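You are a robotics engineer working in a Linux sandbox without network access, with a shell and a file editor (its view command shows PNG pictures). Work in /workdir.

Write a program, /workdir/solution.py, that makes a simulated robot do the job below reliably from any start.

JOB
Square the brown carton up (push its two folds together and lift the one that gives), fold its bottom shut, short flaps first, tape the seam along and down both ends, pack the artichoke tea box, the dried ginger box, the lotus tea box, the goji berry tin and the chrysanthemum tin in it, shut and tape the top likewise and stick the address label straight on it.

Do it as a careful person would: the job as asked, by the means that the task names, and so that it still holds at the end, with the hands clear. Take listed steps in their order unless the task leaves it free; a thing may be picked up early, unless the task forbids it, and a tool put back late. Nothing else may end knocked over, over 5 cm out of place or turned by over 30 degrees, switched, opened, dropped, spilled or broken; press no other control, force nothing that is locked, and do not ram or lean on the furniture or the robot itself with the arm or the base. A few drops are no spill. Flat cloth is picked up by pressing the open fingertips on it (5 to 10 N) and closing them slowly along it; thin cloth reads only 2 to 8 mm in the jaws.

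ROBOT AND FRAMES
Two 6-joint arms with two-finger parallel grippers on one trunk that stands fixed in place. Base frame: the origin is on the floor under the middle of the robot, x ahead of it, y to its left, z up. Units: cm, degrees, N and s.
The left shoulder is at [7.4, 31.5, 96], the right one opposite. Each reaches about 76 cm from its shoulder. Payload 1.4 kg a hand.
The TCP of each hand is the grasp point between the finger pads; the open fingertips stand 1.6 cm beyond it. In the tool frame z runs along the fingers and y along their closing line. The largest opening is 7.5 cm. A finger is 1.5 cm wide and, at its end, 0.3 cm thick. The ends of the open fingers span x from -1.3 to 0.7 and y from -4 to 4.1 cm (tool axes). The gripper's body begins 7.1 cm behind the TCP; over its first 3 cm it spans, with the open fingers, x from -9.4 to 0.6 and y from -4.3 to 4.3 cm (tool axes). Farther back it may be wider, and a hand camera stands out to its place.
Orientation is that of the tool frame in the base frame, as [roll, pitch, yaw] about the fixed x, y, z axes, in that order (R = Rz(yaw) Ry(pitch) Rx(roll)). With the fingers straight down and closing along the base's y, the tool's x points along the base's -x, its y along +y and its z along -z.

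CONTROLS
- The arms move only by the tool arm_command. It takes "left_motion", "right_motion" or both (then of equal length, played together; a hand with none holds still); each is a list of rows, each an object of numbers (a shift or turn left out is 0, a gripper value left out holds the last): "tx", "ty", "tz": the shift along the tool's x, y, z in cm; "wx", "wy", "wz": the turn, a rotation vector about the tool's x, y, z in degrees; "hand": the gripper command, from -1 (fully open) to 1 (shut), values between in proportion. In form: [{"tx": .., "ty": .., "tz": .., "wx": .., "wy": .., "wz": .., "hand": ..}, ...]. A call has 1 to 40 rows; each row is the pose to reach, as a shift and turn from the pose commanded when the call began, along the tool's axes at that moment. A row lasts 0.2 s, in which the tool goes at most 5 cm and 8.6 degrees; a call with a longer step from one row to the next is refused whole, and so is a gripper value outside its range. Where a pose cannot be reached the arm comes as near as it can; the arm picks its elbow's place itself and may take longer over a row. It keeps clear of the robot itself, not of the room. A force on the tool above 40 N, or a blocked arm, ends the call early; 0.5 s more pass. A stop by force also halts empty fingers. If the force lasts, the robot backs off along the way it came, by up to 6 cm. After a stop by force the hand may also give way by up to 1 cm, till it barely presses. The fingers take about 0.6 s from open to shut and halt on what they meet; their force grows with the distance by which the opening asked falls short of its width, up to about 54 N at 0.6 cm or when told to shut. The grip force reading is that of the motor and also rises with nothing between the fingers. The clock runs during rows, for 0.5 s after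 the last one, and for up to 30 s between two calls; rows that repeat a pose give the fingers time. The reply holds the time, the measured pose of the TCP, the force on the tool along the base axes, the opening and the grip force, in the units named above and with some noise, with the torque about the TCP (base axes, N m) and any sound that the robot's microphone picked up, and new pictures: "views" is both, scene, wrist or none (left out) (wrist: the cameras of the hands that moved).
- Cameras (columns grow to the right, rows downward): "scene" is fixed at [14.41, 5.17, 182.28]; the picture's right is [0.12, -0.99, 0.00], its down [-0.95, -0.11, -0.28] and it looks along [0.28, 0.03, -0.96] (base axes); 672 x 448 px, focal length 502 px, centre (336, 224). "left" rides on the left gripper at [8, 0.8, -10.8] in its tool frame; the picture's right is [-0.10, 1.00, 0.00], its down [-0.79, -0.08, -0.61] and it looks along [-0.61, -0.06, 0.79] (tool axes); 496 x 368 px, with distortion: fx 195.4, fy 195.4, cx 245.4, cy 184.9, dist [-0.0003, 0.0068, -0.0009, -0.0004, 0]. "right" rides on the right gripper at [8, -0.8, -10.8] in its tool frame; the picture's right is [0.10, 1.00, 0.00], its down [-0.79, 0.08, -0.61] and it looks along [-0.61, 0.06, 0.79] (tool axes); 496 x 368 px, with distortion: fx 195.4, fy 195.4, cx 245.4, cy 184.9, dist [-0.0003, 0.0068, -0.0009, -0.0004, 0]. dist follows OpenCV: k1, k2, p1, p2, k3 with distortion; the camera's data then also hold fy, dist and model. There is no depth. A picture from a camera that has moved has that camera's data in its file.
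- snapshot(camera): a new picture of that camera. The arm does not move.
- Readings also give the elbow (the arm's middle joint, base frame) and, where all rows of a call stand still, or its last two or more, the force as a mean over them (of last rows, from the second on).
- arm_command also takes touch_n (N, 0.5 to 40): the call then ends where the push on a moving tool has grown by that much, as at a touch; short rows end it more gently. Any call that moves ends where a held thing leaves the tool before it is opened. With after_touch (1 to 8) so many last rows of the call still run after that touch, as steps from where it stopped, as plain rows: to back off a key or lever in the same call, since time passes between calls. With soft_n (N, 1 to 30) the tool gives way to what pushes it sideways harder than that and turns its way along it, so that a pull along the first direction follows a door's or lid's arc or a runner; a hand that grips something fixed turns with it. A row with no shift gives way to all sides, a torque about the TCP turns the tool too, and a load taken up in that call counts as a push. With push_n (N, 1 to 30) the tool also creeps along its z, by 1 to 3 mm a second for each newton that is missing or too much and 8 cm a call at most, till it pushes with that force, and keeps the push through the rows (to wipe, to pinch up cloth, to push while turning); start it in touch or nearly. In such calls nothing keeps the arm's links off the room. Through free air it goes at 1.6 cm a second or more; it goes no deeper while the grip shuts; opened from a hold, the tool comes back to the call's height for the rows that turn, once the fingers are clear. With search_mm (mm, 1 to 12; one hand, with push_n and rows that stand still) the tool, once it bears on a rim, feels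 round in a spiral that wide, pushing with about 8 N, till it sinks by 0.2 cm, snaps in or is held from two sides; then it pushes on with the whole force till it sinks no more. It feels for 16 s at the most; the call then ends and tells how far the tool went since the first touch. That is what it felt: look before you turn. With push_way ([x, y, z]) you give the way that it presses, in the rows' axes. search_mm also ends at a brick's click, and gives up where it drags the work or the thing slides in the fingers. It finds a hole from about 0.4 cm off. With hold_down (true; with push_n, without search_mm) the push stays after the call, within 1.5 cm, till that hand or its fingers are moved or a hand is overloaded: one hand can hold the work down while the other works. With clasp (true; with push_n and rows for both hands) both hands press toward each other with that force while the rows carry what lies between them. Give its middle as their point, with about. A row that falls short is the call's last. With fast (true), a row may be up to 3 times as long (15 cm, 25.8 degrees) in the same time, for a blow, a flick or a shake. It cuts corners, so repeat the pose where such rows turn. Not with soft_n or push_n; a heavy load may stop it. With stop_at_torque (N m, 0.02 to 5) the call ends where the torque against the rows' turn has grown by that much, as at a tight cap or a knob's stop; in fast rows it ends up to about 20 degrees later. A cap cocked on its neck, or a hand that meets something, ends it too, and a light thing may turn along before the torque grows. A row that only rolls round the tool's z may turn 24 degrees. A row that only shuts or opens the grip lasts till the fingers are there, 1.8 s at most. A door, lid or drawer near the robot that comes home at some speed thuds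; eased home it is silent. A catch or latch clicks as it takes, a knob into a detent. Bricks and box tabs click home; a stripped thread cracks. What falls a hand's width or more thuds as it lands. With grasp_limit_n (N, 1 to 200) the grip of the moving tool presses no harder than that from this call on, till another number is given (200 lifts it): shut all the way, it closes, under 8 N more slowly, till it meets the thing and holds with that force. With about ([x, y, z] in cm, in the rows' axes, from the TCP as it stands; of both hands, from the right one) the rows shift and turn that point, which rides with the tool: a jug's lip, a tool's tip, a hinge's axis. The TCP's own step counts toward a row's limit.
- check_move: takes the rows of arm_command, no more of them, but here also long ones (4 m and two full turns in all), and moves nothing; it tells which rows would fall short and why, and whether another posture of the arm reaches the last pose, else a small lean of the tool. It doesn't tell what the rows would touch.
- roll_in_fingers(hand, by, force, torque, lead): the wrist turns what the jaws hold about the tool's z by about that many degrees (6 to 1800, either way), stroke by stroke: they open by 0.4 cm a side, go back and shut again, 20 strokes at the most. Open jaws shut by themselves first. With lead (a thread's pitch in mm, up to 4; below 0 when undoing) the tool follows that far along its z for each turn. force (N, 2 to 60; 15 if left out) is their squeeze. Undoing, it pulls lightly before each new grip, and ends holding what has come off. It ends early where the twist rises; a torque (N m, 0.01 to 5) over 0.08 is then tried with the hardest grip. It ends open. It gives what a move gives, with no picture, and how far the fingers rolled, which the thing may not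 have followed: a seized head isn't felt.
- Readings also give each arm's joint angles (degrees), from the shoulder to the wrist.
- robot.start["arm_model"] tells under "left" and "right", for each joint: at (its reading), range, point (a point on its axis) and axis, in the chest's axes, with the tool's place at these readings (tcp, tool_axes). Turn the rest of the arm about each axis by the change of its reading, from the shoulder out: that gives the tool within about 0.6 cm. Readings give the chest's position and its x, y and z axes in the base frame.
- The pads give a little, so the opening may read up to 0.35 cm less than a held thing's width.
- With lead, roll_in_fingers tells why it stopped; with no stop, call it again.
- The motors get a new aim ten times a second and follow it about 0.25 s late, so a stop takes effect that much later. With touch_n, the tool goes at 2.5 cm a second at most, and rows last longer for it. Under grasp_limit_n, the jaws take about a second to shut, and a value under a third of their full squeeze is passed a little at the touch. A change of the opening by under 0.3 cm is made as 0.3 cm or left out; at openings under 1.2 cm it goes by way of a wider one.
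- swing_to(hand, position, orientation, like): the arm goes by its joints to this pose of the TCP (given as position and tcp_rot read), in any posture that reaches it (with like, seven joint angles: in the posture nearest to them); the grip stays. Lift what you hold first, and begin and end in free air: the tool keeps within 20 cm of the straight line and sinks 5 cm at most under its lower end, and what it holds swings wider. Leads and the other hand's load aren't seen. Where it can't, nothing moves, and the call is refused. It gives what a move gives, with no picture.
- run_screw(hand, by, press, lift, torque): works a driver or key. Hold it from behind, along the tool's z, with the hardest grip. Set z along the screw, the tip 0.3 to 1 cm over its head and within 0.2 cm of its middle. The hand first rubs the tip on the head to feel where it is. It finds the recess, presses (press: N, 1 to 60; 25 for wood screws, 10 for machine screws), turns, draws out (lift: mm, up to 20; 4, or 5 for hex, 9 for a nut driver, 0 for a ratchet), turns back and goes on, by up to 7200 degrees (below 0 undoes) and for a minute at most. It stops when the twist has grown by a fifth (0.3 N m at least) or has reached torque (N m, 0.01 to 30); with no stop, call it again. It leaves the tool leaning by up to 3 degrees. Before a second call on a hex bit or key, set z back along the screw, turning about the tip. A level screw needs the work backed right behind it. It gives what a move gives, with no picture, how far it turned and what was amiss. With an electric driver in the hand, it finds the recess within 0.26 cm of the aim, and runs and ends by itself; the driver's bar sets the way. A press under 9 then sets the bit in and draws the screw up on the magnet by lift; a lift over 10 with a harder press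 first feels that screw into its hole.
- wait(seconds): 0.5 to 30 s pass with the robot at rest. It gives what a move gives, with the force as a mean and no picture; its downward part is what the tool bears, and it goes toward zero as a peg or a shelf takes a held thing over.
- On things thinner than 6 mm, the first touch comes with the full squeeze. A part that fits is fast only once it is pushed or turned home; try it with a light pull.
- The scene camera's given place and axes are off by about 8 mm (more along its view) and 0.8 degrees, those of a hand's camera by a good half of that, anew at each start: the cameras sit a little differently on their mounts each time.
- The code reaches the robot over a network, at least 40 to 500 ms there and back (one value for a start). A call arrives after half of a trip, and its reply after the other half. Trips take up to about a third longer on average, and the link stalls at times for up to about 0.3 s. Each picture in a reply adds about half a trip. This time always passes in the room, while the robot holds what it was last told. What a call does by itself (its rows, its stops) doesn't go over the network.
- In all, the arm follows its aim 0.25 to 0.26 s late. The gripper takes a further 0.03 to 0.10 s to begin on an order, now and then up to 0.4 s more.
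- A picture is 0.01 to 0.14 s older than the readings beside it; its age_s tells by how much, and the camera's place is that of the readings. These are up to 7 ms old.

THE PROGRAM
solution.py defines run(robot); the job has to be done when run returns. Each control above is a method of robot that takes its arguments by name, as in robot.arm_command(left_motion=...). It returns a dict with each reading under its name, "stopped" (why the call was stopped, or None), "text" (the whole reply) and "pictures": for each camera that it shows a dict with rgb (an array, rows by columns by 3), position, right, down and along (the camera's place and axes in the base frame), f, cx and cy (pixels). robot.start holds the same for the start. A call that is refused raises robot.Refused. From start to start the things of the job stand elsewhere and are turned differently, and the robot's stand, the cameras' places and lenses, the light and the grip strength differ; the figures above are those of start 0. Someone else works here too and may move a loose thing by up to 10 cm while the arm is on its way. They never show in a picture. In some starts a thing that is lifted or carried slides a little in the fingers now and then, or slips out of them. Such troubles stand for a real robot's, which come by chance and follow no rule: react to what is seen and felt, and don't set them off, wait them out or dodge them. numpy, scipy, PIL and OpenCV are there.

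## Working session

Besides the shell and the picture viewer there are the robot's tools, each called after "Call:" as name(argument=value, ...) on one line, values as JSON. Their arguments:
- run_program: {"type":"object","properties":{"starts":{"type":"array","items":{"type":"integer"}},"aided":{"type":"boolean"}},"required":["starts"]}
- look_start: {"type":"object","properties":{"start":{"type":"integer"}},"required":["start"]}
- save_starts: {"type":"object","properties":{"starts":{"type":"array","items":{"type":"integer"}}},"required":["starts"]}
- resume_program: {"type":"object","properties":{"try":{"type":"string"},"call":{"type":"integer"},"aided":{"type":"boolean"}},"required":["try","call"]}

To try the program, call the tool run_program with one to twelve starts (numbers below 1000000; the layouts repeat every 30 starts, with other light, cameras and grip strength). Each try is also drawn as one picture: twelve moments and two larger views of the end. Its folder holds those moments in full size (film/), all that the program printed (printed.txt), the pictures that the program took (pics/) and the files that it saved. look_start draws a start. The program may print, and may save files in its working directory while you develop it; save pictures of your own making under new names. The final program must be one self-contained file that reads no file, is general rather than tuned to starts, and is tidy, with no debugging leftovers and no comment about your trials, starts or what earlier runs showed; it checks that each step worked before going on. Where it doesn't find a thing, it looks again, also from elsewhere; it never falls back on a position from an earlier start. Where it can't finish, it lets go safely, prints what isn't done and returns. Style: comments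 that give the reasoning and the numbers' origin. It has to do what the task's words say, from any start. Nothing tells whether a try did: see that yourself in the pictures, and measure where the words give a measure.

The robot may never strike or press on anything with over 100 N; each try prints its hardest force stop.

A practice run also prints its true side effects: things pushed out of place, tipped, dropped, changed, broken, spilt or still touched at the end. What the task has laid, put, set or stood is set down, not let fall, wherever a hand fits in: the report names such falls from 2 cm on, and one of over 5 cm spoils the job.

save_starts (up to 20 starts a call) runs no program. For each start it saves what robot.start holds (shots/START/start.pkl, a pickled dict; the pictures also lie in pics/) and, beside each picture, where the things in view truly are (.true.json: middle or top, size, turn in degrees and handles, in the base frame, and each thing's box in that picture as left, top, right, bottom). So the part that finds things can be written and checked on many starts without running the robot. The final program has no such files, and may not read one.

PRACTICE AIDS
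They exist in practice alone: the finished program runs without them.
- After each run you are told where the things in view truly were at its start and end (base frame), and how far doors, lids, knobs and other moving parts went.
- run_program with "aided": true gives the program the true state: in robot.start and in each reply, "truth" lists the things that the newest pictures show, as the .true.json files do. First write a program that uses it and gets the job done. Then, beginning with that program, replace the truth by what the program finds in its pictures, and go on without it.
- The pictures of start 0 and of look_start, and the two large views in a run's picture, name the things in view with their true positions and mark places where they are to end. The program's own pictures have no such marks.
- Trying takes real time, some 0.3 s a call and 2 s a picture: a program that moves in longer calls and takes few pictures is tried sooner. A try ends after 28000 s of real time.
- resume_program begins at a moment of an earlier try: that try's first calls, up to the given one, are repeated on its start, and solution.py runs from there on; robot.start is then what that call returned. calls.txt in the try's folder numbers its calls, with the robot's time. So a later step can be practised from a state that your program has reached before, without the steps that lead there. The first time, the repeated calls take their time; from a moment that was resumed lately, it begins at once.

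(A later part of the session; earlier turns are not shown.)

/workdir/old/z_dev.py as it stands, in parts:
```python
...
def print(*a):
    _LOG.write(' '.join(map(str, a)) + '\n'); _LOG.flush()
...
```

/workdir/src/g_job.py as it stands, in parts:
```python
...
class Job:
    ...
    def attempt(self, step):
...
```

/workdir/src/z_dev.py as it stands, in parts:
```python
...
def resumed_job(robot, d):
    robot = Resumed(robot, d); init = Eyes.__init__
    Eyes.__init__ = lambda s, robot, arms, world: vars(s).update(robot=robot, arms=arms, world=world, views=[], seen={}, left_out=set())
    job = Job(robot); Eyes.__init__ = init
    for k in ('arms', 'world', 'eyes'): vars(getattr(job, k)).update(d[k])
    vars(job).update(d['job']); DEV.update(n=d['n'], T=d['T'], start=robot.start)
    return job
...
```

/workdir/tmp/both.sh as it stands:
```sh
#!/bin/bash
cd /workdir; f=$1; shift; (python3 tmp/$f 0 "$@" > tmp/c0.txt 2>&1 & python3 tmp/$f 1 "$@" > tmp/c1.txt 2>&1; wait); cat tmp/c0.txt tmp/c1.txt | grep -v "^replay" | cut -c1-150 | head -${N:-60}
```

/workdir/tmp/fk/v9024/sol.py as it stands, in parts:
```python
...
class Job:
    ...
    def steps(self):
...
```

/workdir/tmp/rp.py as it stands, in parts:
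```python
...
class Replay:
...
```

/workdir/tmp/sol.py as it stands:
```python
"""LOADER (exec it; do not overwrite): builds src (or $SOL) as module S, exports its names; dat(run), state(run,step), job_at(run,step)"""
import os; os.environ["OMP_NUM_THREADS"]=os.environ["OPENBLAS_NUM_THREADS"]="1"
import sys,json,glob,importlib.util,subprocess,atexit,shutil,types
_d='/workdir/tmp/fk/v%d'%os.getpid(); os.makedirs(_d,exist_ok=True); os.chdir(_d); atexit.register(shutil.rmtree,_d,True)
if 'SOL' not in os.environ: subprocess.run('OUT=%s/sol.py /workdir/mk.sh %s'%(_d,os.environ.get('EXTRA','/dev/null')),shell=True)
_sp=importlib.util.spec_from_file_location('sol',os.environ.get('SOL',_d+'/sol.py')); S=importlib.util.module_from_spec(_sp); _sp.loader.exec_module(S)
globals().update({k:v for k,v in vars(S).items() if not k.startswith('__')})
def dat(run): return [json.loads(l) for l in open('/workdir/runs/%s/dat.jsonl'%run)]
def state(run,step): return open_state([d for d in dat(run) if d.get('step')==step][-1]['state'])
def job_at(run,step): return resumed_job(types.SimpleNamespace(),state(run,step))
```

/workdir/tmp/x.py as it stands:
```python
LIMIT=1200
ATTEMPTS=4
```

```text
truly, at the start (base frame, cm): brown carton middle [44.3, 10.1, 74.2], turned -81.0 degrees; artichoke tea box middle [65.0, 41.5, 76.8], turned -90.0 degrees; brown carton inside top [39.9, 9.4, 81.8], turned -81.0 degrees; dried ginger box middle [57.6, 41.5, 76.8], turned -90.0 degrees; lotus tea box middle [50.2, 41.5, 76.8], turned -90.0 degrees; goji berry tin middle [62.8, 30.7, 76.8], turned -90.0 degrees; chrysanthemum tin middle [52.8, 30.7, 76.8], turned -90.0 degrees; address label middle [52.4, -26.5, 81.5], turned -69.0 degrees; brown carton back bottom flap middle [37.9, -6.1,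 75.1], turned to 0.0 degrees (shut 90.0, open 0.0); red tape gun middle [39.3, 39.0, 76.9], turned -90.0 degrees; brown carton front bottom flap middle [35.5, 8.7, 74.2], turned to 0.0 degrees (shut 90.0, open 0.0); brown carton left bottom flap middle [35.4, 12.2, 74.8], turned to 0.0 degrees (shut 90.0, open 0.0); brown carton back wall middle [46.7, -4.7, 75.1], turned to 178.0 degrees (shut 90.0, open 0.0); brown carton left wall middle [43.8, 13.6, 74.8], turned to 2.0 degrees (shut 90.0, open 0.0); brown carton back top flap middle [55.5, -3.3, 75.1], turned to 0.0 degrees (shut 90.0, open 0.0); brown carton front top flap middle [53.1, 11.5, 74.2], turned to 0.0 degrees (shut 90.0, open 0.0)
truly, at the end (base frame, cm): brown carton middle [44.3, 10.1, 74.2], turned -81.0 degrees; artichoke tea box middle [65.0, 41.5, 76.8], turned -90.0 degrees; brown carton inside top [39.9, 9.4, 81.8], turned -81.0 degrees; dried ginger box middle [57.6, 41.5, 76.8], turned -90.0 degrees; lotus tea box middle [50.2, 41.5, 76.8], turned -90.0 degrees; goji berry tin middle [62.8, 30.7, 76.8], turned -90.0 degrees; chrysanthemum tin middle [52.8, 30.7, 76.8], turned -90.0 degrees; address label middle [52.4, -26.5, 81.5], turned -69.0 degrees; red tape gun middle [39.3, 39.0, 76.9], turned -90.0 degrees; brown carton left bottom flap middle [35.4, 12.2, 74.8], turned to 0.0 degrees (shut 90.0, open 0.0); label feeder middle [54.8, -25.5, 77.7], turned -69.0 degrees; brown carton left wall middle [43.8, 13.6, 74.8], turned to 2.0 degrees (shut 90.0, open 0.0); brown carton right bottom flap middle [38.9, -9.5, 74.4], turned to -0.0 degrees (shut 90.0, open 0.0); brown carton front bottom flap middle [35.5, 8.7, 74.2], turned to 0.0 degrees (shut 90.0, open 0.0); brown carton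 back bottom flap middle [37.9, -6.1, 75.1], turned to 0.0 degrees (shut 90.0, open 0.0); herb order board middle [57.8, 36.5, 74.4], turned -90.0 degrees
truly, parts that move: brown carton back bottom flap turns from 90 (shut) to 0 (open) degrees: 0 at the start, 0 to 0 on the way, 0 at the end; brown carton front bottom flap turns from 90 (shut) to 0 (open) degrees: 0 at the start, 0 to 0 on the way, 0 at the end; brown carton left bottom flap turns from 90 (shut) to 0 (open) degrees: 0 at the start, 0 to 0 on the way, 0 at the end; brown carton back wall turns from 90 (shut) to 0 (open) degrees: 178 at the start, 178 to 178 on the way, 178 at the end; brown carton left wall turns from 90 (shut) to 0 (open) degrees: 2 at the start, 2 to 2 on the way, 2 at the end; brown carton back top flap turns from 90 (shut) to 0 (open) degrees: 0 at the start, 0 to 0 on the way, 0 at the end; brown carton front top flap turns from 90 (shut) to 0 (open) degrees: 0 at the start, 0 to 0 on the way, 0 at the end; brown carton left top flap turns from 90 (shut) to 0 (open) degrees: 0 at the start, 0 to 0 on the way, 0 at the end

start 45: the program ran to its end; ended at 4 s after 5 calls; force stops 0; side effects: none; picture: runs/032_start45/film.png
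truly, at the start (base frame, cm): brown carton middle [39.7, 0.4, 74.2], turned -84.0 degrees; artichoke tea box middle [60.0, 31.5, 76.8], turned -90.0 degrees; brown carton inside top [35.2, -0.1, 81.8], turned -84.0 degrees; dried ginger box middle [52.6, 31.5, 76.8], turned -90.0 degrees; lotus tea box middle [45.2, 31.5, 76.8], turned -90.0 degrees; goji berry tin middle [57.8, 20.7, 76.8], turned -90.0 degrees; chrysanthemum tin middle [47.8, 20.7, 76.8], turned -90.0 degrees; address label middle [47.9, -36.7, 81.5], turned -66.0 degrees; label feeder middle [50.2, -35.7, 77.7], turned -66.0 degrees; brown carton right bottom flap middle [33.2, -18.9, 74.4], turned to -0.0 degrees (shut 90.0, open 0.0); brown carton back bottom flap middle [32.4, -15.5, 75.1], turned to 0.0 degrees (shut 90.0, open 0.0); brown carton right wall middle [41.6, -18.1, 74.4], turned to 2.0 degrees (shut 90.0, open 0.0); red tape gun middle [34.4, 29.2, 76.9], turned -90.0 degrees; brown carton back wall middle [41.3, -14.5, 75.1], turned to 178.0 degrees (shut 90.0, open 0.0); brown carton back top flap middle [50.1, -13.6, 75.1], turned to 0.0 degrees (shut 90.0, open 0.0); water cooler cool paddle middle [59.4, 59.5, 80.1], turned to -0.0 degrees (shut 0.0, open 22.0)
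truly, at the end (base frame, cm): brown carton middle [39.7, 0.4, 74.2], turned -84.0 degrees; artichoke tea box middle [60.0, 31.5, 76.8], turned -90.0 degrees; brown carton inside top [35.2, -0.1, 81.8], turned -84.0 degrees; dried ginger box middle [52.6, 31.5, 76.8], turned -90.0 degrees; lotus tea box middle [45.2, 31.5, 76.8], turned -90.0 degrees; goji berry tin middle [57.8, 20.7, 76.8], turned -90.0 degrees; chrysanthemum tin middle [47.8, 20.7, 76.8], turned -90.0 degrees; address label middle [47.9, -36.7, 81.5], turned -66.0 degrees; red tape gun middle [34.4, 29.2, 76.9], turned -90.0 degrees; brown carton right bottom flap middle [33.2, -18.9, 74.4], turned to -0.0 degrees (shut 90.0, open 0.0); label feeder middle [50.2, -35.7, 77.7], turned -66.0 degrees; brown carton back bottom flap middle [32.4, -15.5, 75.1], turned to 0.0 degrees (shut 90.0, open 0.0); brown carton right wall middle [41.6, -18.1, 74.4], turned to 2.0 degrees (shut 90.0, open 0.0); brown carton back wall middle [41.3, -14.5, 75.1], turned to 178.0 degrees (shut 90.0, open 0.0); herb order board middle [52.8, 26.5, 74.4], turned -90.0 degrees; brown carton back top flap middle [50.1, -13.6, 75.1], turned to 0.0 degrees (shut 90.0, open 0.0)
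truly, parts that move: brown carton right bottom flap turns from 90 (shut) to 0 (open) degrees: -0 at the start, -0 to -0 on the way, -0 at the end; brown carton back bottom flap turns from 90 (shut) to 0 (open) degrees: 0 at the start, 0 to 0 on the way, 0 at the end; brown carton right wall turns from 90 (shut) to 0 (open) degrees: 2 at the start, 2 to 2 on the way, 2 at the end; brown carton back wall turns from 90 (shut) to 0 (open) degrees: 178 at the start, 178 to 178 on the way, 178 at the end; brown carton back top flap turns from 90 (shut) to 0 (open) degrees: 0 at the start, 0 to 0 on the way, 0 at the end; water cooler cool paddle turns from 0 (shut) to 22 (open) degrees: -0 at the start, -0 to -0 on the way, -0 at the end

start 52: the program ran to its end; ended at 7 s after 5 calls; force stops 0; side effects: none; picture: runs/032_start52/film.png
truly, at the start (base frame, cm): brown carton middle [41.8, 11.0, 74.2], turned -90.0 degrees; artichoke tea box middle [60.0, 41.5, 76.8], turned -90.0 degrees; brown carton inside top [37.3, 11.0, 81.8], turned -90.0 degrees; dried ginger box middle [52.6, 41.5, 76.8], turned -90.0 degrees; lotus tea box middle [45.2, 41.5, 76.8], turned -90.0 degrees; goji berry tin middle [57.8, 30.7, 76.8], turned -90.0 degrees; chrysanthemum tin middle [47.8, 30.7, 76.8], turned -90.0 degrees; address label middle [52.7, -21.5, 81.5], turned -90.0 degrees; label feeder middle [55.3, -21.5, 77.7], turned -90.0 degrees; red tape gun middle [34.3, 39.0, 76.9], turned -90.0 degrees; brown carton right bottom flap middle [33.3, -7.5, 74.4], turned to -0.0 degrees (shut 90.0, open 0.0); brown carton right wall middle [41.8, -7.5, 74.4], turned to 2.0 degrees (shut 90.0, open 0.0); brown carton back bottom flap middle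 [32.9, -4.0, 75.1], turned to 0.0 degrees (shut 90.0, open 0.0); brown carton back wall middle [41.8, -4.0, 75.1], turned to 178.0 degrees (shut 90.0, open 0.0); water cooler cool paddle middle [59.4, 69.5, 80.1], turned to -0.0 degrees (shut 0.0, open 22.0); brown carton back top flap middle [50.7, -4.0, 75.1], turned to 0.0 degrees (shut 90.0, open 0.0)
truly, at the end (base frame, cm): brown carton middle [41.8, 11.0, 74.2], turned -90.0 degrees; artichoke tea box middle [60.0, 41.5, 76.8], turned -90.0 degrees; brown carton inside top [37.3, 11.0, 81.8], turned -90.0 degrees; dried ginger box middle [52.6, 41.5, 76.8], turned -90.0 degrees; lotus tea box middle [45.2, 41.5, 76.8], turned -90.0 degrees; goji berry tin middle [57.8, 30.7, 76.8], turned -90.0 degrees; chrysanthemum tin middle [47.8, 30.7, 76.8], turned -90.0 degrees; address label middle [52.7, -21.5, 81.5], turned -90.0 degrees; red tape gun middle [34.3, 39.0, 76.9], turned -90.0 degrees; brown carton left bottom flap middle [33.3, 14.5, 74.8], turned to 0.0 degrees (shut 90.0, open 0.0); herb order board middle [52.8, 36.5, 74.4], turned -90.0 degrees; brown carton left wall middle [41.8, 14.5, 74.8], turned to 2.0 degrees (shut 90.0, open 0.0); brown carton front bottom flap middle [32.9, 11.0, 74.2], turned to 0.0 degrees (shut 90.0, open 0.0); label feeder middle [55.3, -21.5, 77.7], turned -90.0 degrees; brown carton right bottom flap middle [33.3, -7.5, 74.4], turned to -0.0 degrees (shut 90.0, open 0.0); brown carton left top flap middle [50.3, 14.5, 74.8], turned to 0.0 degrees (shut 90.0, open 0.0)
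truly, parts that move: brown carton right bottom flap turns from 90 (shut) to 0 (open) degrees: -0 at the start, -0 to -0 on the way, -0 at the end; brown carton right wall turns from 90 (shut) to 0 (open) degrees: 2 at the start, 2 to 2 on the way, 2 at the end; brown carton back bottom flap turns from 90 (shut) to 0 (open) degrees: 0 at the start, 0 to 0 on the way, 0 at the end; brown carton back wall turns from 90 (shut) to 0 (open) degrees: 178 at the start, 178 to 178 on the way, 178 at the end; water cooler cool paddle turns from 0 (shut) to 22 (open) degrees: -0 at the start, -0 to -0 on the way, -0 at the end; brown carton back top flap turns from 90 (shut) to 0 (open) degrees: 0 at the start, 0 to 0 on the way, 0 at the end; brown carton left bottom flap turns from 90 (shut) to 0 (open) degrees: 0 at the start, 0 to 0 on the way, 0 at the end; brown carton left wall turns from 90 (shut) to 0 (open) degrees: 2 at the start, 2 to 2 on the way, 2 at the end

start 53: the program ran to its end; ended at 4 s after 5 calls; force stops 0; side effects: none; picture: runs/032_start53/film.png
truly, at the start (base frame, cm): brown carton middle [41.0, -0.1, 74.2], turned -75.0 degrees; artichoke tea box middle [60.0, 30.3, 76.8], turned -90.0 degrees; brown carton inside top [36.7, -1.3, 81.8], turned -75.0 degrees; dried ginger box middle [52.6, 30.4, 76.8], turned -90.0 degrees; lotus tea box middle [45.2, 30.4, 76.8], turned -90.0 degrees; goji berry tin middle [57.8, 19.6, 76.8], turned -90.0 degrees; chrysanthemum tin middle [47.8, 19.6, 76.8], turned -90.0 degrees; address label middle [51.3, -31.3, 81.5], turned -85.0 degrees; brown carton right bottom flap middle [37.6, -20.2, 74.4], turned to -0.0 degrees (shut 90.0, open 0.0); label feeder middle [53.9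, -31.1, 77.7], turned -85.0 degrees; brown carton back bottom flap middle [36.3, -16.9, 75.1], turned to 0.0 degrees (shut 90.0, open 0.0); red tape gun middle [34.3, 29.0, 76.9], turned -90.0 degrees; brown carton back wall middle [44.9, -14.6, 75.1], turned to 178.0 degrees (shut 90.0, open 0.0); brown carton back top flap middle [53.5, -12.2, 75.1], turned to 0.0 degrees (shut 90.0, open 0.0); water cooler cool paddle middle [59.4, 59.5, 80.1], turned to -0.0 degrees (shut 0.0, open 22.0); brown carton front bottom flap middle [32.4, -2.4, 74.2], turned to 0.0 degrees (shut 90.0, open 0.0)
truly, at the end (base frame, cm): brown carton middle [41.0, -0.1, 74.2], turned -75.0 degrees; artichoke tea box middle [60.0, 30.3, 76.8], turned -90.0 degrees; brown carton inside top [36.7, -1.3, 81.8], turned -75.0 degrees; dried ginger box middle [52.6, 30.4, 76.8], turned -90.0 degrees; lotus tea box middle [45.2, 30.4, 76.8], turned -90.0 degrees; goji berry tin middle [57.8, 19.6, 76.8], turned -90.0 degrees; chrysanthemum tin middle [47.8, 19.6, 76.8], turned -90.0 degrees; address label middle [51.3, -31.3, 81.5], turned -85.0 degrees; red tape gun middle [34.3, 29.0, 76.9], turned -90.0 degrees; brown carton right bottom flap middle [37.6, -20.2, 74.4], turned to -0.0 degrees (shut 90.0, open 0.0); brown carton back bottom flap middle [36.3, -16.9, 75.1], turned to 0.0 degrees (shut 90.0, open 0.0); label feeder middle [53.9, -31.1, 77.7], turned -85.0 degrees; brown carton back wall middle [44.9, -14.6, 75.1], turned to 178.0 degrees (shut 90.0, open 0.0); herb order board middle [52.8, 25.4, 74.4], turned -90.0 degrees; brown carton front bottom flap middle [32.4, -2.4, 74.2], turned to 0.0 degrees (shut 90.0, open 0.0); brown carton back top flap middle [53.5, -12.2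, 75.1], turned to 0.0 degrees (shut 90.0, open 0.0)
truly, parts that move: brown carton right bottom flap turns from 90 (shut) to 0 (open) degrees: -0 at the start, -0 to -0 on the way, -0 at the end; brown carton back bottom flap turns from 90 (shut) to 0 (open) degrees: 0 at the start, 0 to 0 on the way, 0 at the end; brown carton back wall turns from 90 (shut) to 0 (open) degrees: 178 at the start, 178 to 178 on the way, 178 at the end; brown carton back top flap turns from 90 (shut) to 0 (open) degrees: 0 at the start, 0 to 0 on the way, 0 at the end; water cooler cool paddle turns from 0 (shut) to 22 (open) degrees: -0 at the start, -0 to -0 on the way, -0 at the end; brown carton front bottom flap turns from 90 (shut) to 0 (open) degrees: 0 at the start, 0 to 0 on the way, 0 at the end

start 54: the program ran to its end; ended at 11 s after 9 calls; force stops 0; side effects: none; picture: runs/032_start54/film.png
truly, at the start (base frame, cm): brown carton middle [41.0, 0.7, 74.2], turned -94.0 degrees; artichoke tea box middle [64.9, 40.9, 76.8], turned -90.0 degrees; brown carton inside top [36.6, 0.9, 81.8], turned -94.0 degrees; dried ginger box middle [57.5, 40.9, 76.8], turned -90.0 degrees; lotus tea box middle [50.1, 40.9, 76.8], turned -90.0 degrees; goji berry tin middle [62.7, 30.1, 76.8], turned -90.0 degrees; chrysanthemum tin middle [52.7, 30.1, 76.8], turned -90.0 degrees; address label middle [54.9, -32.1, 81.5], turned -94.0 degrees; brown carton right bottom flap middle [31.3, -17.3, 74.4], turned to -0.0 degrees (shut 90.0, open 0.0); brown carton right wall middle [39.8, -17.8, 74.4], turned to 2.0 degrees (shut 90.0, open 0.0); brown carton back bottom flap middle [31.2, -13.7, 75.1], turned to 0.0 degrees (shut 90.0, open 0.0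); brown carton back wall middle [40.0, -14.3, 75.1], turned to 178.0 degrees (shut 90.0, open 0.0); label feeder middle [57.5, -32.2, 77.7], turned -94.0 degrees; brown carton back top flap middle [48.9, -14.9, 75.1], turned to 0.0 degrees (shut 90.0, open 0.0); red tape gun middle [39.3, 29.0, 76.9], turned -90.0 degrees
truly, at the end (base frame, cm): artichoke tea box middle [64.9, 40.9, 76.8], turned -90.0 degrees; brown carton inside top [36.6, 0.9, 81.8], turned -94.0 degrees; dried ginger box middle [57.5, 40.9, 76.8], turned -90.0 degrees; lotus tea box middle [50.1, 40.9, 76.8], turned -90.0 degrees; goji berry tin middle [62.7, 30.1, 76.8], turned -90.0 degrees; chrysanthemum tin middle [52.7, 30.1, 76.8], turned -90.0 degrees; address label middle [54.9, -32.1, 81.5], turned -94.0 degrees; red tape gun middle [39.3, 29.0, 76.9], turned -90.0 degrees; brown carton right bottom flap middle [31.3, -17.3, 74.4], turned to -0.0 degrees (shut 90.0, open 0.0); brown carton right wall middle [39.8, -17.8, 74.4], turned to 2.0 degrees (shut 90.0, open 0.0); label feeder middle [57.5, -32.2, 77.7], turned -94.0 degrees; brown carton back bottom flap middle [31.2, -13.7, 75.1], turned to 0.0 degrees (shut 90.0, open 0.0); herb order board middle [57.7, 35.9, 74.4], turned -90.0 degrees; brown carton back wall middle [40.0, -14.3, 75.1], turned to 178.0 degrees (shut 90.0, open 0.0); water cooler cool paddle middle [64.4, 59.5, 80.1], turned to -0.0 degrees (shut 0.0, open 22.0); brown carton back top flap middle [48.9, -14.9, 75.1], turned to 0.0 degrees (shut 90.0, open 0.0)
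truly, parts that move: brown carton right bottom flap turns from 90 (shut) to 0 (open) degrees: -0 at the start, -0 to -0 on the way, -0 at the end; brown carton right wall turns from 90 (shut) to 0 (open) degrees: 2 at the start, 2 to 2 on the way, 2 at the end; brown carton back bottom flap turns from 90 (shut) to 0 (open) degrees: 0 at the start, 0 to 0 on the way, 0 at the end; brown carton back wall turns from 90 (shut) to 0 (open) degrees: 178 at the start, 178 to 178 on the way, 178 at the end; brown carton back top flap turns from 90 (shut) to 0 (open) degrees: 0 at the start, 0 to 0 on the way, 0 at the end; brown carton right top flap turns from 90 (shut) to 0 (open) degrees: -0 at the start, -0 to -0 on the way, -0 at the end; water cooler cool paddle turns from 0 (shut) to 22 (open) degrees: -0 at the start, -0 to -0 on the way, -0 at the end

start 32: the program ran to its end; ended at 5 s after 5 calls; force stops 0; side effects: none; picture: runs/032_start32/film.png
truly, at the start (base frame, cm): brown carton middle [41.8, 1.0, 74.2], turned -90.0 degrees; artichoke tea box middle [49.6, 37.0, 76.8], turned -5.0 degrees; brown carton inside top [37.3, 1.0, 81.8], turned -90.0 degrees; dried ginger box middle [49.0, 29.6, 76.8], turned -5.0 degrees; lotus tea box middle [48.4, 22.2, 76.8], turned -5.0 degrees; goji berry tin middle [60.2, 33.9, 76.8], turned -5.0 degrees; chrysanthemum tin middle [59.4, 23.9, 76.8], turned -5.0 degrees; address label middle [52.7, -31.5, 81.5], turned -90.0 degrees; brown carton right bottom flap middle [33.3, -17.5, 74.4], turned to -0.0 degrees (shut 90.0, open 0.0); label feeder middle [55.3, -31.5, 77.7], turned -90.0 degrees; water cooler cool paddle middle [59.4, 59.5, 80.1], turned to -0.0 degrees (shut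 0.0, open 22.0); brown carton right wall middle [41.8, -17.5, 74.4], turned to 2.0 degrees (shut 90.0, open 0.0); red tape gun middle [34.3, 29.0, 76.9], turned -90.0 degrees; brown carton back bottom flap middle [32.9, -14.0, 75.1], turned to 0.0 degrees (shut 90.0, open 0.0); brown carton back wall middle [41.8, -14.0, 75.1], turned to 178.0 degrees (shut 90.0, open 0.0); brown carton back top flap middle [50.7, -14.0, 75.1], turned to 0.0 degrees (shut 90.0, open 0.0)
truly, at the end (base frame, cm): brown carton middle [41.8, 1.0, 74.2], turned -90.0 degrees; artichoke tea box middle [49.6, 37.0, 76.8], turned -5.0 degrees; brown carton inside top [37.3, 1.0, 81.8], turned -90.0 degrees; dried ginger box middle [49.0, 29.6, 76.8], turned -5.0 degrees; lotus tea box middle [48.4, 22.2, 76.8], turned -5.0 degrees; goji berry tin middle [60.2, 33.9, 76.8], turned -5.0 degrees; chrysanthemum tin middle [59.4, 23.9, 76.8], turned -5.0 degrees; address label middle [52.7, -31.5, 81.5], turned -90.0 degrees; red tape gun middle [34.3, 29.0, 76.9], turned -90.0 degrees; brown carton right bottom flap middle [33.3, -17.5, 74.4], turned to -0.0 degrees (shut 90.0, open 0.0); brown carton back bottom flap middle [32.9, -14.0, 75.1], turned to 0.0 degrees (shut 90.0, open 0.0); brown carton right wall middle [41.8, -17.5, 74.4], turned to 2.0 degrees (shut 90.0, open 0.0); label feeder middle [55.3, -31.5, 77.7], turned -90.0 degrees; brown carton back wall middle [41.8, -14.0, 75.1], turned to 178.0 degrees (shut 90.0, open 0.0); herb order board middle [54.0, 29.4, 74.4], turned -5.0 degrees; brown carton left bottom flap middle [33.3, 4.5, 74.8], turned to 0.0 degrees (shut 90.0, open 0.0)
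truly, parts that move: brown carton right bottom flap turns from 90 (shut) to 0 (open) degrees: -0 at the start, -0 to -0 on the way, -0 at the end; water cooler cool paddle turns from 0 (shut) to 22 (open) degrees: -0 at the start, -0 to -0 on the way, -0 at the end; brown carton right wall turns from 90 (shut) to 0 (open) degrees: 2 at the start, 2 to 2 on the way, 2 at the end; brown carton back bottom flap turns from 90 (shut) to 0 (open) degrees: 0 at the start, 0 to 0 on the way, 0 at the end; brown carton back wall turns from 90 (shut) to 0 (open) degrees: 178 at the start, 178 to 178 on the way, 178 at the end; brown carton back top flap turns from 90 (shut) to 0 (open) degrees: 0 at the start, 0 to 0 on the way, 0 at the end; brown carton left bottom flap turns from 90 (shut) to 0 (open) degrees: 0 at the start, 0 to 0 on the way, 0 at the end

start 47: the program ran to its end; ended at 4 s after 5 calls; force stops 0; side effects: none; picture: runs/032_start47/film.png
truly, at the start (base frame, cm): brown carton middle [41.7, -3.0, 74.2], turned -88.0 degrees; artichoke tea box middle [60.0, 26.5, 76.8], turned -90.0 degrees; brown carton inside top [37.3, -3.2, 81.8], turned -88.0 degrees; dried ginger box middle [52.6, 26.5, 76.8], turned -90.0 degrees; lotus tea box middle [45.2, 26.5, 76.8], turned -90.0 degrees; goji berry tin middle [57.8, 15.7, 76.8], turned -90.0 degrees; chrysanthemum tin middle [47.8, 15.7, 76.8], turned -90.0 degrees; address label middle [45.3, -36.8, 81.5], turned -85.0 degrees; label feeder middle [47.9, -36.6, 77.7], turned -85.0 degrees; brown carton right bottom flap middle [34.0, -21.9, 74.4], turned to -0.0 degrees (shut 90.0, open 0.0); red tape gun middle [34.3, 25.3, 76.9], turned -90.0 degrees; brown carton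 back bottom flap middle [33.5, -18.4, 75.1], turned to 0.0 degrees (shut 90.0, open 0.0); brown carton back wall middle [42.3, -18.0, 75.1], turned to 178.0 degrees (shut 90.0, open 0.0); water cooler cool paddle middle [59.3, 54.5, 80.1], turned to -0.0 degrees (shut 0.0, open 22.0); brown carton back top flap middle [51.2, -17.7, 75.1], turned to 0.0 degrees (shut 90.0, open 0.0)
truly, at the end (base frame, cm): brown carton middle [41.7, -3.0, 74.2], turned -88.0 degrees; artichoke tea box middle [60.0, 26.5, 76.8], turned -90.0 degrees; brown carton inside top [37.3, -3.2, 81.8], turned -88.0 degrees; dried ginger box middle [52.6, 26.5, 76.8], turned -90.0 degrees; lotus tea box middle [45.2, 26.5, 76.8], turned -90.0 degrees; goji berry tin middle [57.8, 15.7, 76.8], turned -90.0 degrees; chrysanthemum tin middle [47.8, 15.7, 76.8], turned -90.0 degrees; address label middle [45.3, -36.8, 81.5], turned -85.0 degrees; red tape gun middle [34.3, 25.3, 76.9], turned -90.0 degrees; brown carton right bottom flap middle [34.0, -21.9, 74.4], turned to -0.0 degrees (shut 90.0, open 0.0); label feeder middle [47.9, -36.6, 77.7], turned -85.0 degrees; brown carton back bottom flap middle [33.5, -18.4, 75.1], turned to 0.0 degrees (shut 90.0, open 0.0); brown carton right wall middle [42.5, -21.6, 74.4], turned to 2.0 degrees (shut 90.0, open 0.0); brown carton back wall middle [42.3, -18.0, 75.1], turned to 178.0 degrees (shut 90.0, open 0.0); herb order board middle [52.8, 21.5, 74.4], turned -90.0 degrees; brown carton back top flap middle [51.2, -17.7, 75.1], turned to 0.0 degrees (shut 90.0, open 0.0)
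truly, parts that move: brown carton right bottom flap turns from 90 (shut) to 0 (open) degrees: -0 at the start, -0 to -0 on the way, -0 at the end; brown carton back bottom flap turns from 90 (shut) to 0 (open) degrees: 0 at the start, 0 to 0 on the way, 0 at the end; brown carton back wall turns from 90 (shut) to 0 (open) degrees: 178 at the start, 178 to 178 on the way, 178 at the end; water cooler cool paddle turns from 0 (shut) to 22 (open) degrees: -0 at the start, -0 to -0 on the way, -0 at the end; brown carton back top flap turns from 90 (shut) to 0 (open) degrees: 0 at the start, 0 to 0 on the way, 0 at the end; brown carton front bottom flap turns from 90 (shut) to 0 (open) degrees: 0 at the start, 0 to 0 on the way, 0 at the end; brown carton right wall turns from 90 (shut) to 0 (open) degrees: 2 at the start, 2 to 2 on the way, 2 at the end

start 37: the program ran to its end; ended at 5 s after 5 calls; force stops 0; side effects: none; picture: runs/032_start37/film.png
truly, at the start (base frame, cm): brown carton middle [31.1, 0.5, 74.2], turned -84.0 degrees; artichoke tea box middle [55.0, 31.5, 76.8], turned -90.0 degrees; brown carton inside top [26.6, 0.0, 81.8], turned -84.0 degrees; dried ginger box middle [47.6, 31.5, 76.8], turned -90.0 degrees; lotus tea box middle [40.2, 31.5, 76.8], turned -90.0 degrees; goji berry tin middle [52.8, 20.7, 76.8], turned -90.0 degrees; chrysanthemum tin middle [42.8, 20.7, 76.8], turned -90.0 degrees; address label middle [41.8, -35.3, 81.5], turned -66.0 degrees; brown carton front bottom flap middle [22.2, -0.5, 74.2], turned to 0.0 degrees (shut 90.0, open 0.0); brown carton back bottom flap middle [23.8, -15.4, 75.1], turned to 0.0 degrees (shut 90.0, open 0.0); brown carton left bottom flap middle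 [22.3, 3.1, 74.8], turned to 0.0 degrees (shut 90.0, open 0.0); brown carton back wall middle [32.7, -14.4, 75.1], turned to 178.0 degrees (shut 90.0, open 0.0); brown carton left wall middle [30.7, 4.0, 74.8], turned to 2.0 degrees (shut 90.0, open 0.0); brown carton front top flap middle [39.9, 1.4, 74.2], turned to 0.0 degrees (shut 90.0, open 0.0); brown carton left top flap middle [39.1, 4.9, 74.8], turned to 0.0 degrees (shut 90.0, open 0.0); brown carton back top flap middle [41.5, -13.5, 75.1], turned to 0.0 degrees (shut 90.0, open 0.0)
truly, at the end (base frame, cm): brown carton middle [31.1, 0.5, 74.2], turned -84.0 degrees; artichoke tea box middle [55.0, 31.5, 76.8], turned -90.0 degrees; brown carton inside top [26.6, 0.0, 81.8], turned -84.0 degrees; dried ginger box middle [47.6, 31.5, 76.8], turned -90.0 degrees; lotus tea box middle [40.2, 31.5, 76.8], turned -90.0 degrees; goji berry tin middle [52.8, 20.7, 76.8], turned -90.0 degrees; chrysanthemum tin middle [42.8, 20.7, 76.8], turned -90.0 degrees; address label middle [41.8, -35.3, 81.5], turned -66.0 degrees; red tape gun middle [28.5, 29.2, 76.9], turned -89.0 degrees; label feeder middle [44.2, -34.3, 77.7], turned -66.0 degrees; brown carton right bottom flap middle [24.6, -18.8, 74.4], turned to -0.0 degrees (shut 90.0, open 0.0); brown carton right wall middle [33.0, -17.9, 74.4], turned to 2.0 degrees (shut 90.0, open 0.0); brown carton back bottom flap middle [23.8, -15.4, 75.1], turned to 0.0 degrees (shut 90.0, open 0.0); brown carton back wall middle [32.7, -14.4, 75.1], turned to 178.0 degrees (shut 90.0, open 0.0); herb order board middle [47.8, 26.5, 74.4], turned -90.0 degrees; brown carton right top flap middle [41.5, -17.0, 74.4], turned to -0.0 degrees (shut 90.0, open 0.0)
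truly, parts that move: brown carton front bottom flap turns from 90 (shut) to 0 (open) degrees: 0 at the start, 0 to 0 on the way, 0 at the end; brown carton back bottom flap turns from 90 (shut) to 0 (open) degrees: 0 at the start, 0 to 0 on the way, 0 at the end; brown carton left bottom flap turns from 90 (shut) to 0 (open) degrees: 0 at the start, 0 to 0 on the way, 0 at the end; brown carton back wall turns from 90 (shut) to 0 (open) degrees: 178 at the start, 178 to 178 on the way, 178 at the end; brown carton left wall turns from 90 (shut) to 0 (open) degrees: 2 at the start, 2 to 2 on the way, 2 at the end; brown carton front top flap turns from 90 (shut) to 0 (open) degrees: 0 at the start, 0 to 0 on the way, 0 at the end; brown carton left top flap turns from 90 (shut) to 0 (open) degrees: 0 at the start, 0 to 0 on the way, 0 at the end; brown carton back top flap turns from 90 (shut) to 0 (open) degrees: 0 at the start, 0 to 0 on the way, 0 at the end

start 48: the program ran to its end; ended at 5 s after 5 calls; force stops 0; side effects: none; picture: runs/032_start48/film.png
truly, at the start (base frame, cm): brown carton middle [48.4, -0.9, 74.2], turned -85.0 degrees; artichoke tea box middle [70.0, 31.5, 76.8], turned -90.0 degrees; brown carton inside top [44.0, -1.3, 81.8], turned -85.0 degrees; dried ginger box middle [62.6, 31.5, 76.8], turned -90.0 degrees; lotus tea box middle [55.2, 31.5, 76.8], turned -90.0 degrees; goji berry tin middle [67.8, 20.7, 76.8], turned -90.0 degrees; chrysanthemum tin middle [57.8, 20.7, 76.8], turned -90.0 degrees; address label middle [56.6, -35.2, 81.5], turned -116.0 degrees; red tape gun middle [44.3, 29.0, 76.9], turned -90.0 degrees; brown carton left bottom flap middle [39.7, 1.8, 74.8], turned to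 0.0 degrees (shut 90.0, open 0.0); brown carton left wall middle [48.1, 2.6, 74.8], turned to 2.0 degrees (shut 90.0, open 0.0); brown carton front bottom flap middle [39.6, -1.7, 74.2], turned to 0.0 degrees (shut 90.0, open 0.0); brown carton right bottom flap middle [41.6, -20.1, 74.4], turned to -0.0 degrees (shut 90.0, open 0.0); brown carton back bottom flap middle [40.9, -16.6, 75.1], turned to 0.0 degrees (shut 90.0, open 0.0); label feeder middle [58.9, -36.3, 77.7], turned -116.0 degrees; brown carton left top flap middle [56.6, 3.3, 74.8], turned to 0.0 degrees (shut 90.0, open 0.0)
truly, at the end (base frame, cm): brown carton middle [48.4, -0.9, 74.2], turned -85.0 degrees; artichoke tea box middle [70.0, 31.5, 76.8], turned -90.0 degrees; brown carton inside top [44.0, -1.3, 81.8], turned -85.0 degrees; dried ginger box middle [62.6, 31.5, 76.8], turned -90.0 degrees; lotus tea box middle [55.2, 31.5, 76.8], turned -90.0 degrees; goji berry tin middle [67.8, 20.7, 76.8], turned -90.0 degrees; chrysanthemum tin middle [57.8, 20.7, 76.8], turned -90.0 degrees; address label middle [56.6, -35.2, 81.5], turned -116.0 degrees; red tape gun middle [44.3, 29.0, 76.9], turned -90.0 degrees; brown carton right bottom flap middle [41.6, -20.1, 74.4], turned to -0.0 degrees (shut 90.0, open 0.0); brown carton back bottom flap middle [40.9, -16.6, 75.1], turned to 0.0 degrees (shut 90.0, open 0.0); label feeder middle [58.9, -36.3, 77.7], turned -116.0 degrees; brown carton back wall middle [49.8, -15.9, 75.1], turned to 178.0 degrees (shut 90.0, open 0.0)
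truly, parts that move: brown carton left bottom flap turns from 90 (shut) to 0 (open) degrees: 0 at the start, 0 to 0 on the way, 0 at the end; brown carton left wall turns from 90 (shut) to 0 (open) degrees: 2 at the start, 2 to 2 on the way, 2 at the end; brown carton front bottom flap turns from 90 (shut) to 0 (open) degrees: 0 at the start, 0 to 0 on the way, 0 at the end; brown carton right bottom flap turns from 90 (shut) to 0 (open) degrees: -0 at the start, -0 to -0 on the way, -0 at the end; brown carton back bottom flap turns from 90 (shut) to 0 (open) degrees: 0 at the start, 0 to 0 on the way, 0 at the end; brown carton left top flap turns from 90 (shut) to 0 (open) degrees: 0 at the start, 0 to 0 on the way, 0 at the end; brown carton back wall turns from 90 (shut) to 0 (open) degrees: 178 at the start, 178 to 178 on the way, 178 at the end
```

```bash
cd /workdir; cat runs/032_start33/log.txt | tail -20
```

```text
== 0 finding the things: call 1, clock 1, cpu 0.0
missing []
Traceback (most recent call last):
  File "solution.py", line 2308, in run
    note('== %d %s: call %d, clock %.0f, cpu %.1f' % (k, name, DEV['n'], r['clock'], time.process_time() - t0)); job.attempt(step)
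                                                                                                                 ~~~~~~~~~~~^^^^^^
  File "solution.py", line 1494, in attempt
    step()
    ~~~~^^
  File "solution.py", line 1511, in survey
    for name in ('carton', *LOOSE): show_look(self, name)  #D
                                    ~~~~~~~~~^^^^^^^^^^^^
  File "solution.py", line 1249, in show_look
    e, c = job.eyes, job.carton; o = '%d  see %s q%.2f/%d %s' % (DEV['n'], name[:6], e.quality(name), e.seen.get(name, (0, 0))[1], DEV['second'] if DEV['second'][-1] != '2' else '')
                                                                                                                                                    ~~~~~~~~~~~~~^^^^
IndexError: string index out of range
```

```bash
cd /workdir; sed -i "s/DEV\['second'\]\[-1\] != '2'/DEV['second'][-1:] != '2'/" src/e_truth.py; ./mk.sh tmp/x.py; cat > tmp/smoke.py <<'E'
exec(open('/workdir/tmp/sol.py').read()); exec(open('/workdir/tmp/rp.py').read())
import traceback
R='031_start24'
for step in range(int(sys.argv[1]),12,2):
    try: st=state(R,step)
    except Exception: print(step,'no state'); continue
    job=resumed_job(Replay(R,st['n'],st['n']+45),st)
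    try: job.attempt(job.steps()[step][1]); print(step,'done')
    except (Done,Trouble) as e: print(step,type(e).__name__,e)
    except Exception: print(step,traceback.format_exc()[-400:])
E
tmp/both.sh smoke.py
```

```text
0 done
2 done
4 Done 
6 done
8 Done 
10 Done 
1 done
3 Done 
5 done
7 Done 
9 Done 
11 done
```

```bash
cd /workdir; rm -rf old/src_032 runs/032_*; cp -r src old/src_033; cp solution.py old/sol_033.py; tail -c 300 tmp/x.py
```

```text
LIMIT=1200
ATTEMPTS=4
```

Call:
run_program(starts=[33,35,36,41,45,52,53,54,32,47,37,48], aided=true)

```text
start 33: the program ran to its end; ended at 404 s after 210 calls; force stops 0; side effects: none; picture: runs/033_start33/film.png
truly, at the start (base frame, cm): brown carton middle [41.8, 1.0, 74.2], turned -90.0 degrees; artichoke tea box middle [60.0, 31.5, 76.8], turned -90.0 degrees; brown carton inside top [37.3, 1.0, 81.8], turned -90.0 degrees; dried ginger box middle [52.6, 31.5, 76.8], turned -90.0 degrees; lotus tea box middle [45.2, 31.5, 76.8], turned -90.0 degrees; goji berry tin middle [57.8, 20.7, 76.8], turned -90.0 degrees; chrysanthemum tin middle [47.8, 20.7, 76.8], turned -90.0 degrees; address label middle [52.7, -31.5, 81.5], turned -90.0 degrees; brown carton front bottom flap middle [32.9, 1.0, 74.2], turned to 0.0 degrees (shut 90.0, open 0.0); brown carton left bottom flap middle [33.3, 4.5, 74.8], turned to 0.0 degrees (shut 90.0, open 0.0); brown carton back bottom flap middle [32.9, -14.0, 75.1], turned to 0.0 degrees (shut 90.0, open 0.0); brown carton left wall middle [41.8, 4.5, 74.8], turned to 2.0 degrees (shut 90.0, open 0.0); brown carton back wall middle [41.8, -14.0, 75.1], turned to 178.0 degrees (shut 90.0, open 0.0); brown carton left top flap middle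 [50.3, 4.5, 74.8], turned to 0.0 degrees (shut 90.0, open 0.0); brown carton front top flap middle [50.7, 1.0, 74.2], turned to 0.0 degrees (shut 90.0, open 0.0); brown carton back top flap middle [50.7, -14.0, 75.1], turned to 0.0 degrees (shut 90.0, open 0.0)
truly, at the end (base frame, cm): brown carton middle [54.6, 3.0, 86.6], turned 179.0 degrees; artichoke tea box middle [60.0, 31.5, 76.8], turned -90.0 degrees; brown carton inside top [54.5, -4.7, 91.1], turned 179.0 degrees; dried ginger box middle [52.6, 31.5, 76.8], turned -90.0 degrees; lotus tea box middle [45.2, 31.5, 76.8], turned -90.0 degrees; goji berry tin middle [57.8, 20.7, 76.8], turned -90.0 degrees; chrysanthemum tin middle [47.8, 20.7, 76.8], turned -90.0 degrees; address label middle [52.7, -31.5, 81.5], turned -90.0 degrees; brown carton right bottom flap middle [46.8, -4.8, 91.3], turned to 90.0 degrees (shut 90.0, open 0.0); brown carton back bottom flap middle [53.8, -8.6, 91.7], turned to 90.3 degrees (shut 90.0, open 0.0); red tape gun middle [33.7, 28.9, 76.9], turned -90.0 degrees; brown carton back wall middle [53.8, -12.4, 86.6], turned to 92.6 degrees (shut 90.0, open 0.0); brown carton right wall middle [43.0, -4.6, 86.6], turned to 87.4 degrees (shut 90.0, open 0.0); label feeder middle [55.3, -31.5, 77.7], turned -90.0 degrees; herb order board middle [52.8, 26.5, 74.4], turned -90.0 degrees; brown carton front bottom flap middle [54.5, -0.9, 91.7], turned to 90.2 degrees (shut 90.0, open 0.0)
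truly, parts that move: brown carton front bottom flap turns from 90 (shut) to 0 (open) degrees: 0 at the start, -0.6 to 90.3 on the way, 90.2 at the end; brown carton left bottom flap turns from 90 (shut) to 0 (open) degrees: 0 at the start, 0 to 127.5 on the way, 90 at the end; brown carton back bottom flap turns from 90 (shut) to 0 (open) degrees: 0 at the start, -19.6 to 90.3 on the way, 90.3 at the end; brown carton left wall turns from 90 (shut) to 0 (open) degrees: 2 at the start, 2 to 117.3 on the way, 87.4 at the end; brown carton back wall turns from 90 (shut) to 0 (open) degrees: 178 at the start, 45 to 178 on the way, 92.6 at the end; brown carton left top flap turns from 90 (shut) to 0 (open) degrees: 0 at the start, 0 to 3.5 on the way, 1.2 at the end; brown carton front top flap turns from 90 (shut) to 0 (open) degrees: 0 at the start, 0 to 4.3 on the way, 2 at the end; brown carton back top flap turns from 90 (shut) to 0 (open) degrees: 0 at the start, -2.3 to 2.5 on the way, -0.9 at the end

start 35: the program ran to its end; ended at 1120 s after 556 calls; force stops 0; side effects: none; picture: runs/033_start35/film.png
truly, at the start (base frame, cm): brown carton middle [38.2, 3.7, 74.2], turned -80.0 degrees; artichoke tea box middle [60.0, 36.5, 76.8], turned -90.0 degrees; brown carton inside top [33.8, 2.9, 81.8], turned -80.0 degrees; dried ginger box middle [52.6, 36.5, 76.8], turned -90.0 degrees; lotus tea box middle [45.2, 36.5, 76.8], turned -90.0 degrees; goji berry tin middle [57.8, 25.7, 76.8], turned -90.0 degrees; chrysanthemum tin middle [47.8, 25.7, 76.8], turned -90.0 degrees; address label middle [49.2, -30.4, 81.5], turned -70.0 degrees; red tape gun middle [34.3, 34.0, 76.9], turned -90.0 degrees; label feeder middle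 [51.6, -29.5, 77.7], turned -70.0 degrees; herb order board middle [52.8, 31.5, 74.4], turned -90.0 degrees; brown carton right bottom flap middle [32.9, -16.0, 74.4], turned to -0.0 degrees (shut 90.0, open 0.0); brown carton back bottom flap middle [32.0, -12.6, 75.1], turned to 0.0 degrees (shut 90.0, open 0.0); brown carton right wall middle [41.3, -14.6, 74.4], turned to 2.0 degrees (shut 90.0, open 0.0); brown carton left wall middle [37.6, 7.1, 74.8], turned to 2.0 degrees (shut 90.0, open 0.0); brown carton left top flap middle [46.0, 8.6, 74.8], turned to 0.0 degrees (shut 90.0, open 0.0)
truly, at the end (base frame, cm): brown carton middle [36.6, -21.4, 79.2], turned -135.0 degrees; address label middle [33.2, -17.7, 84.5], turned -45.0 degrees; brown carton right top flap middle [26.2, -21.1, 83.9], turned to 89.9 degrees (shut 90.0, open 0.0); brown carton right wall middle [23.4, -23.7, 79.2], turned to 92.1 degrees (shut 90.0, open 0.0); brown carton front top flap middle [33.9, -18.7, 84.3], turned to 90.2 degrees (shut 90.0, open 0.0); red tape gun middle [35.0, 34.4, 76.9], turned -89.0 degrees; brown carton back top flap middle [28.8, -12.8, 84.3], turned to 90.1 degrees (shut 90.0, open 0.0); brown carton left top flap middle [36.5, -10.4, 83.9], turned to 89.9 degrees (shut 90.0, open 0.0); brown carton front bottom flap middle [33.9, -18.7, 74.2], turned to 90.0 degrees (shut 90.0, open 0.0); brown carton back wall middle [26.1, -10.1, 79.2], turned to 87.9 degrees (shut 90.0, open 0.0); label feeder middle [51.6, -29.5, 77.7], turned -70.0 degrees; herb order board middle [52.8, 31.5, 74.4], turned -90.0 degrees; brown carton left wall middle [39.2, -7.8, 79.2], turned to 92.1 degrees (shut 90.0, open 0.0)
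truly, parts that move: brown carton right bottom flap turns from 90 (shut) to 0 (open) degrees: -0 at the start, -0 to 134.3 on the way, 89.7 at the end; brown carton back bottom flap turns from 90 (shut) to 0 (open) degrees: 0 at the start, -21.6 to 90.3 on the way, 90 at the end; brown carton right wall turns from 90 (shut) to 0 (open) degrees: 2 at the start, 2 to 135 on the way, 92.1 at the end; brown carton left wall turns from 90 (shut) to 0 (open) degrees: 2 at the start, 2 to 135 on the way, 92.1 at the end; brown carton left top flap turns from 90 (shut) to 0 (open) degrees: 0 at the start, -3.9 to 128.8 on the way, 89.9 at the end; brown carton back wall turns from 90 (shut) to 0 (open) degrees: 178 at the start, 45 to 178 on the way, 87.9 at the end; brown carton left bottom flap turns from 90 (shut) to 0 (open) degrees: 0 at the start, 0 to 128.6 on the way, 89.7 at the end; brown carton back top flap turns from 90 (shut) to 0 (open) degrees: 0 at the start, -0.1 to 90.3 on the way, 90.1 at the end

start 36: the program ran to its end; ended at 459 s after 321 calls; force stops 0; side effects: hp gun is still touched; picture: runs/033_start36/film.png
truly, at the start (base frame, cm): brown carton middle [35.6, 7.3, 74.2], turned -83.0 degrees; artichoke tea box middle [55.0, 41.5, 76.8], turned -90.0 degrees; brown carton inside top [31.1, 6.8, 81.8], turned -83.0 degrees; dried ginger box middle [47.6, 41.5, 76.8], turned -90.0 degrees; lotus tea box middle [40.2, 41.5, 76.8], turned -90.0 degrees; goji berry tin middle [52.8, 30.7, 76.8], turned -90.0 degrees; chrysanthemum tin middle [42.8, 30.7, 76.8], turned -90.0 degrees; address label middle [45.5, -26.2, 81.5], turned -78.0 degrees; brown carton front bottom flap middle [26.7, 6.3, 74.2], turned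 to 0.0 degrees (shut 90.0, open 0.0); brown carton back bottom flap middle [28.5, -8.6, 75.1], turned to 0.0 degrees (shut 90.0, open 0.0); brown carton left bottom flap middle [26.7, 9.8, 74.8], turned to 0.0 degrees (shut 90.0, open 0.0); brown carton back wall middle [37.3, -7.6, 75.1], turned to 178.0 degrees (shut 90.0, open 0.0); brown carton left wall middle [35.2, 10.8, 74.8], turned to 2.0 degrees (shut 90.0, open 0.0); red tape gun middle [28.6, 40.5, 76.9], turned -91.0 degrees; brown carton front top flap middle [44.4, 8.3, 74.2], turned to 0.0 degrees (shut 90.0, open 0.0); brown carton back top flap middle [46.2, -6.5, 75.1], turned to 0.0 degrees (shut 90.0, open 0.0)
truly, at the end (base frame, cm): brown carton middle [35.2, 6.7, 86.6], turned -110.0 degrees; artichoke tea box middle [55.0, 41.5, 76.8], turned -90.0 degrees; brown carton inside top [42.4, 4.1, 91.1], turned -110.0 degrees; dried ginger box middle [47.6, 41.5, 76.8], turned -90.0 degrees; lotus tea box middle [40.2, 41.5, 76.8], turned -90.0 degrees; goji berry tin middle [52.8, 30.7, 76.8], turned -90.0 degrees; chrysanthemum tin middle [42.8, 30.7, 76.8], turned -90.0 degrees; address label middle [45.5, -26.2, 81.5], turned -78.0 degrees; red tape gun middle [33.5, 1.4, 114.5], turned 178.0 degrees; brown carton right bottom flap middle [39.9, -3.2, 91.3], turned to 90.0 degrees (shut 90.0, open 0.0); brown carton back bottom flap middle [45.8, 2.1, 91.7], turned to 90.3 degrees (shut 90.0, open 0.0); brown carton right wall middle [38.5, -6.7, 86.6], turned to 87.4 degrees (shut 90.0, open 0.0); brown carton back wall middle [49.4, 0.8, 86.6], turned to 92.6 degrees (shut 90.0, open 0.0); brown carton front bottom flap middle [38.8, 5.4, 91.7], turned to 90.3 degrees (shut 90.0, open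 0.0); brown carton left bottom flap middle [44.7, 10.7, 91.3], turned to 90.0 degrees (shut 90.0, open 0.0); brown carton right top flap middle [38.5, -6.7, 78.2], turned to 0.0 degrees (shut 90.0, open 0.0)
truly, parts that move: brown carton front bottom flap turns from 90 (shut) to 0 (open) degrees: 0 at the start, -2.6 to 90.3 on the way, 90.3 at the end; brown carton back bottom flap turns from 90 (shut) to 0 (open) degrees: 0 at the start, -20.7 to 90.3 on the way, 90.3 at the end; brown carton left bottom flap turns from 90 (shut) to 0 (open) degrees: 0 at the start, -0.4 to 141.8 on the way, 90 at the end; brown carton back wall turns from 90 (shut) to 0 (open) degrees: 178 at the start, 45 to 178 on the way, 92.6 at the end; brown carton left wall turns from 90 (shut) to 0 (open) degrees: 2 at the start, 2 to 126.9 on the way, 87.4 at the end; brown carton front top flap turns from 90 (shut) to 0 (open) degrees: 0 at the start, -0.1 to 3.5 on the way, 2.1 at the end; brown carton back top flap turns from 90 (shut) to 0 (open) degrees: 0 at the start, -0.3 to 1.4 on the way, 0.2 at the end; brown carton left top flap turns from 90 (shut) to 0 (open) degrees: 0 at the start, 0 to 3.1 on the way, 1 at the end

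start 41: the program ran to its end; ended at 960 s after 513 calls; force stops 0; side effects: none; picture: runs/033_start41/film.png
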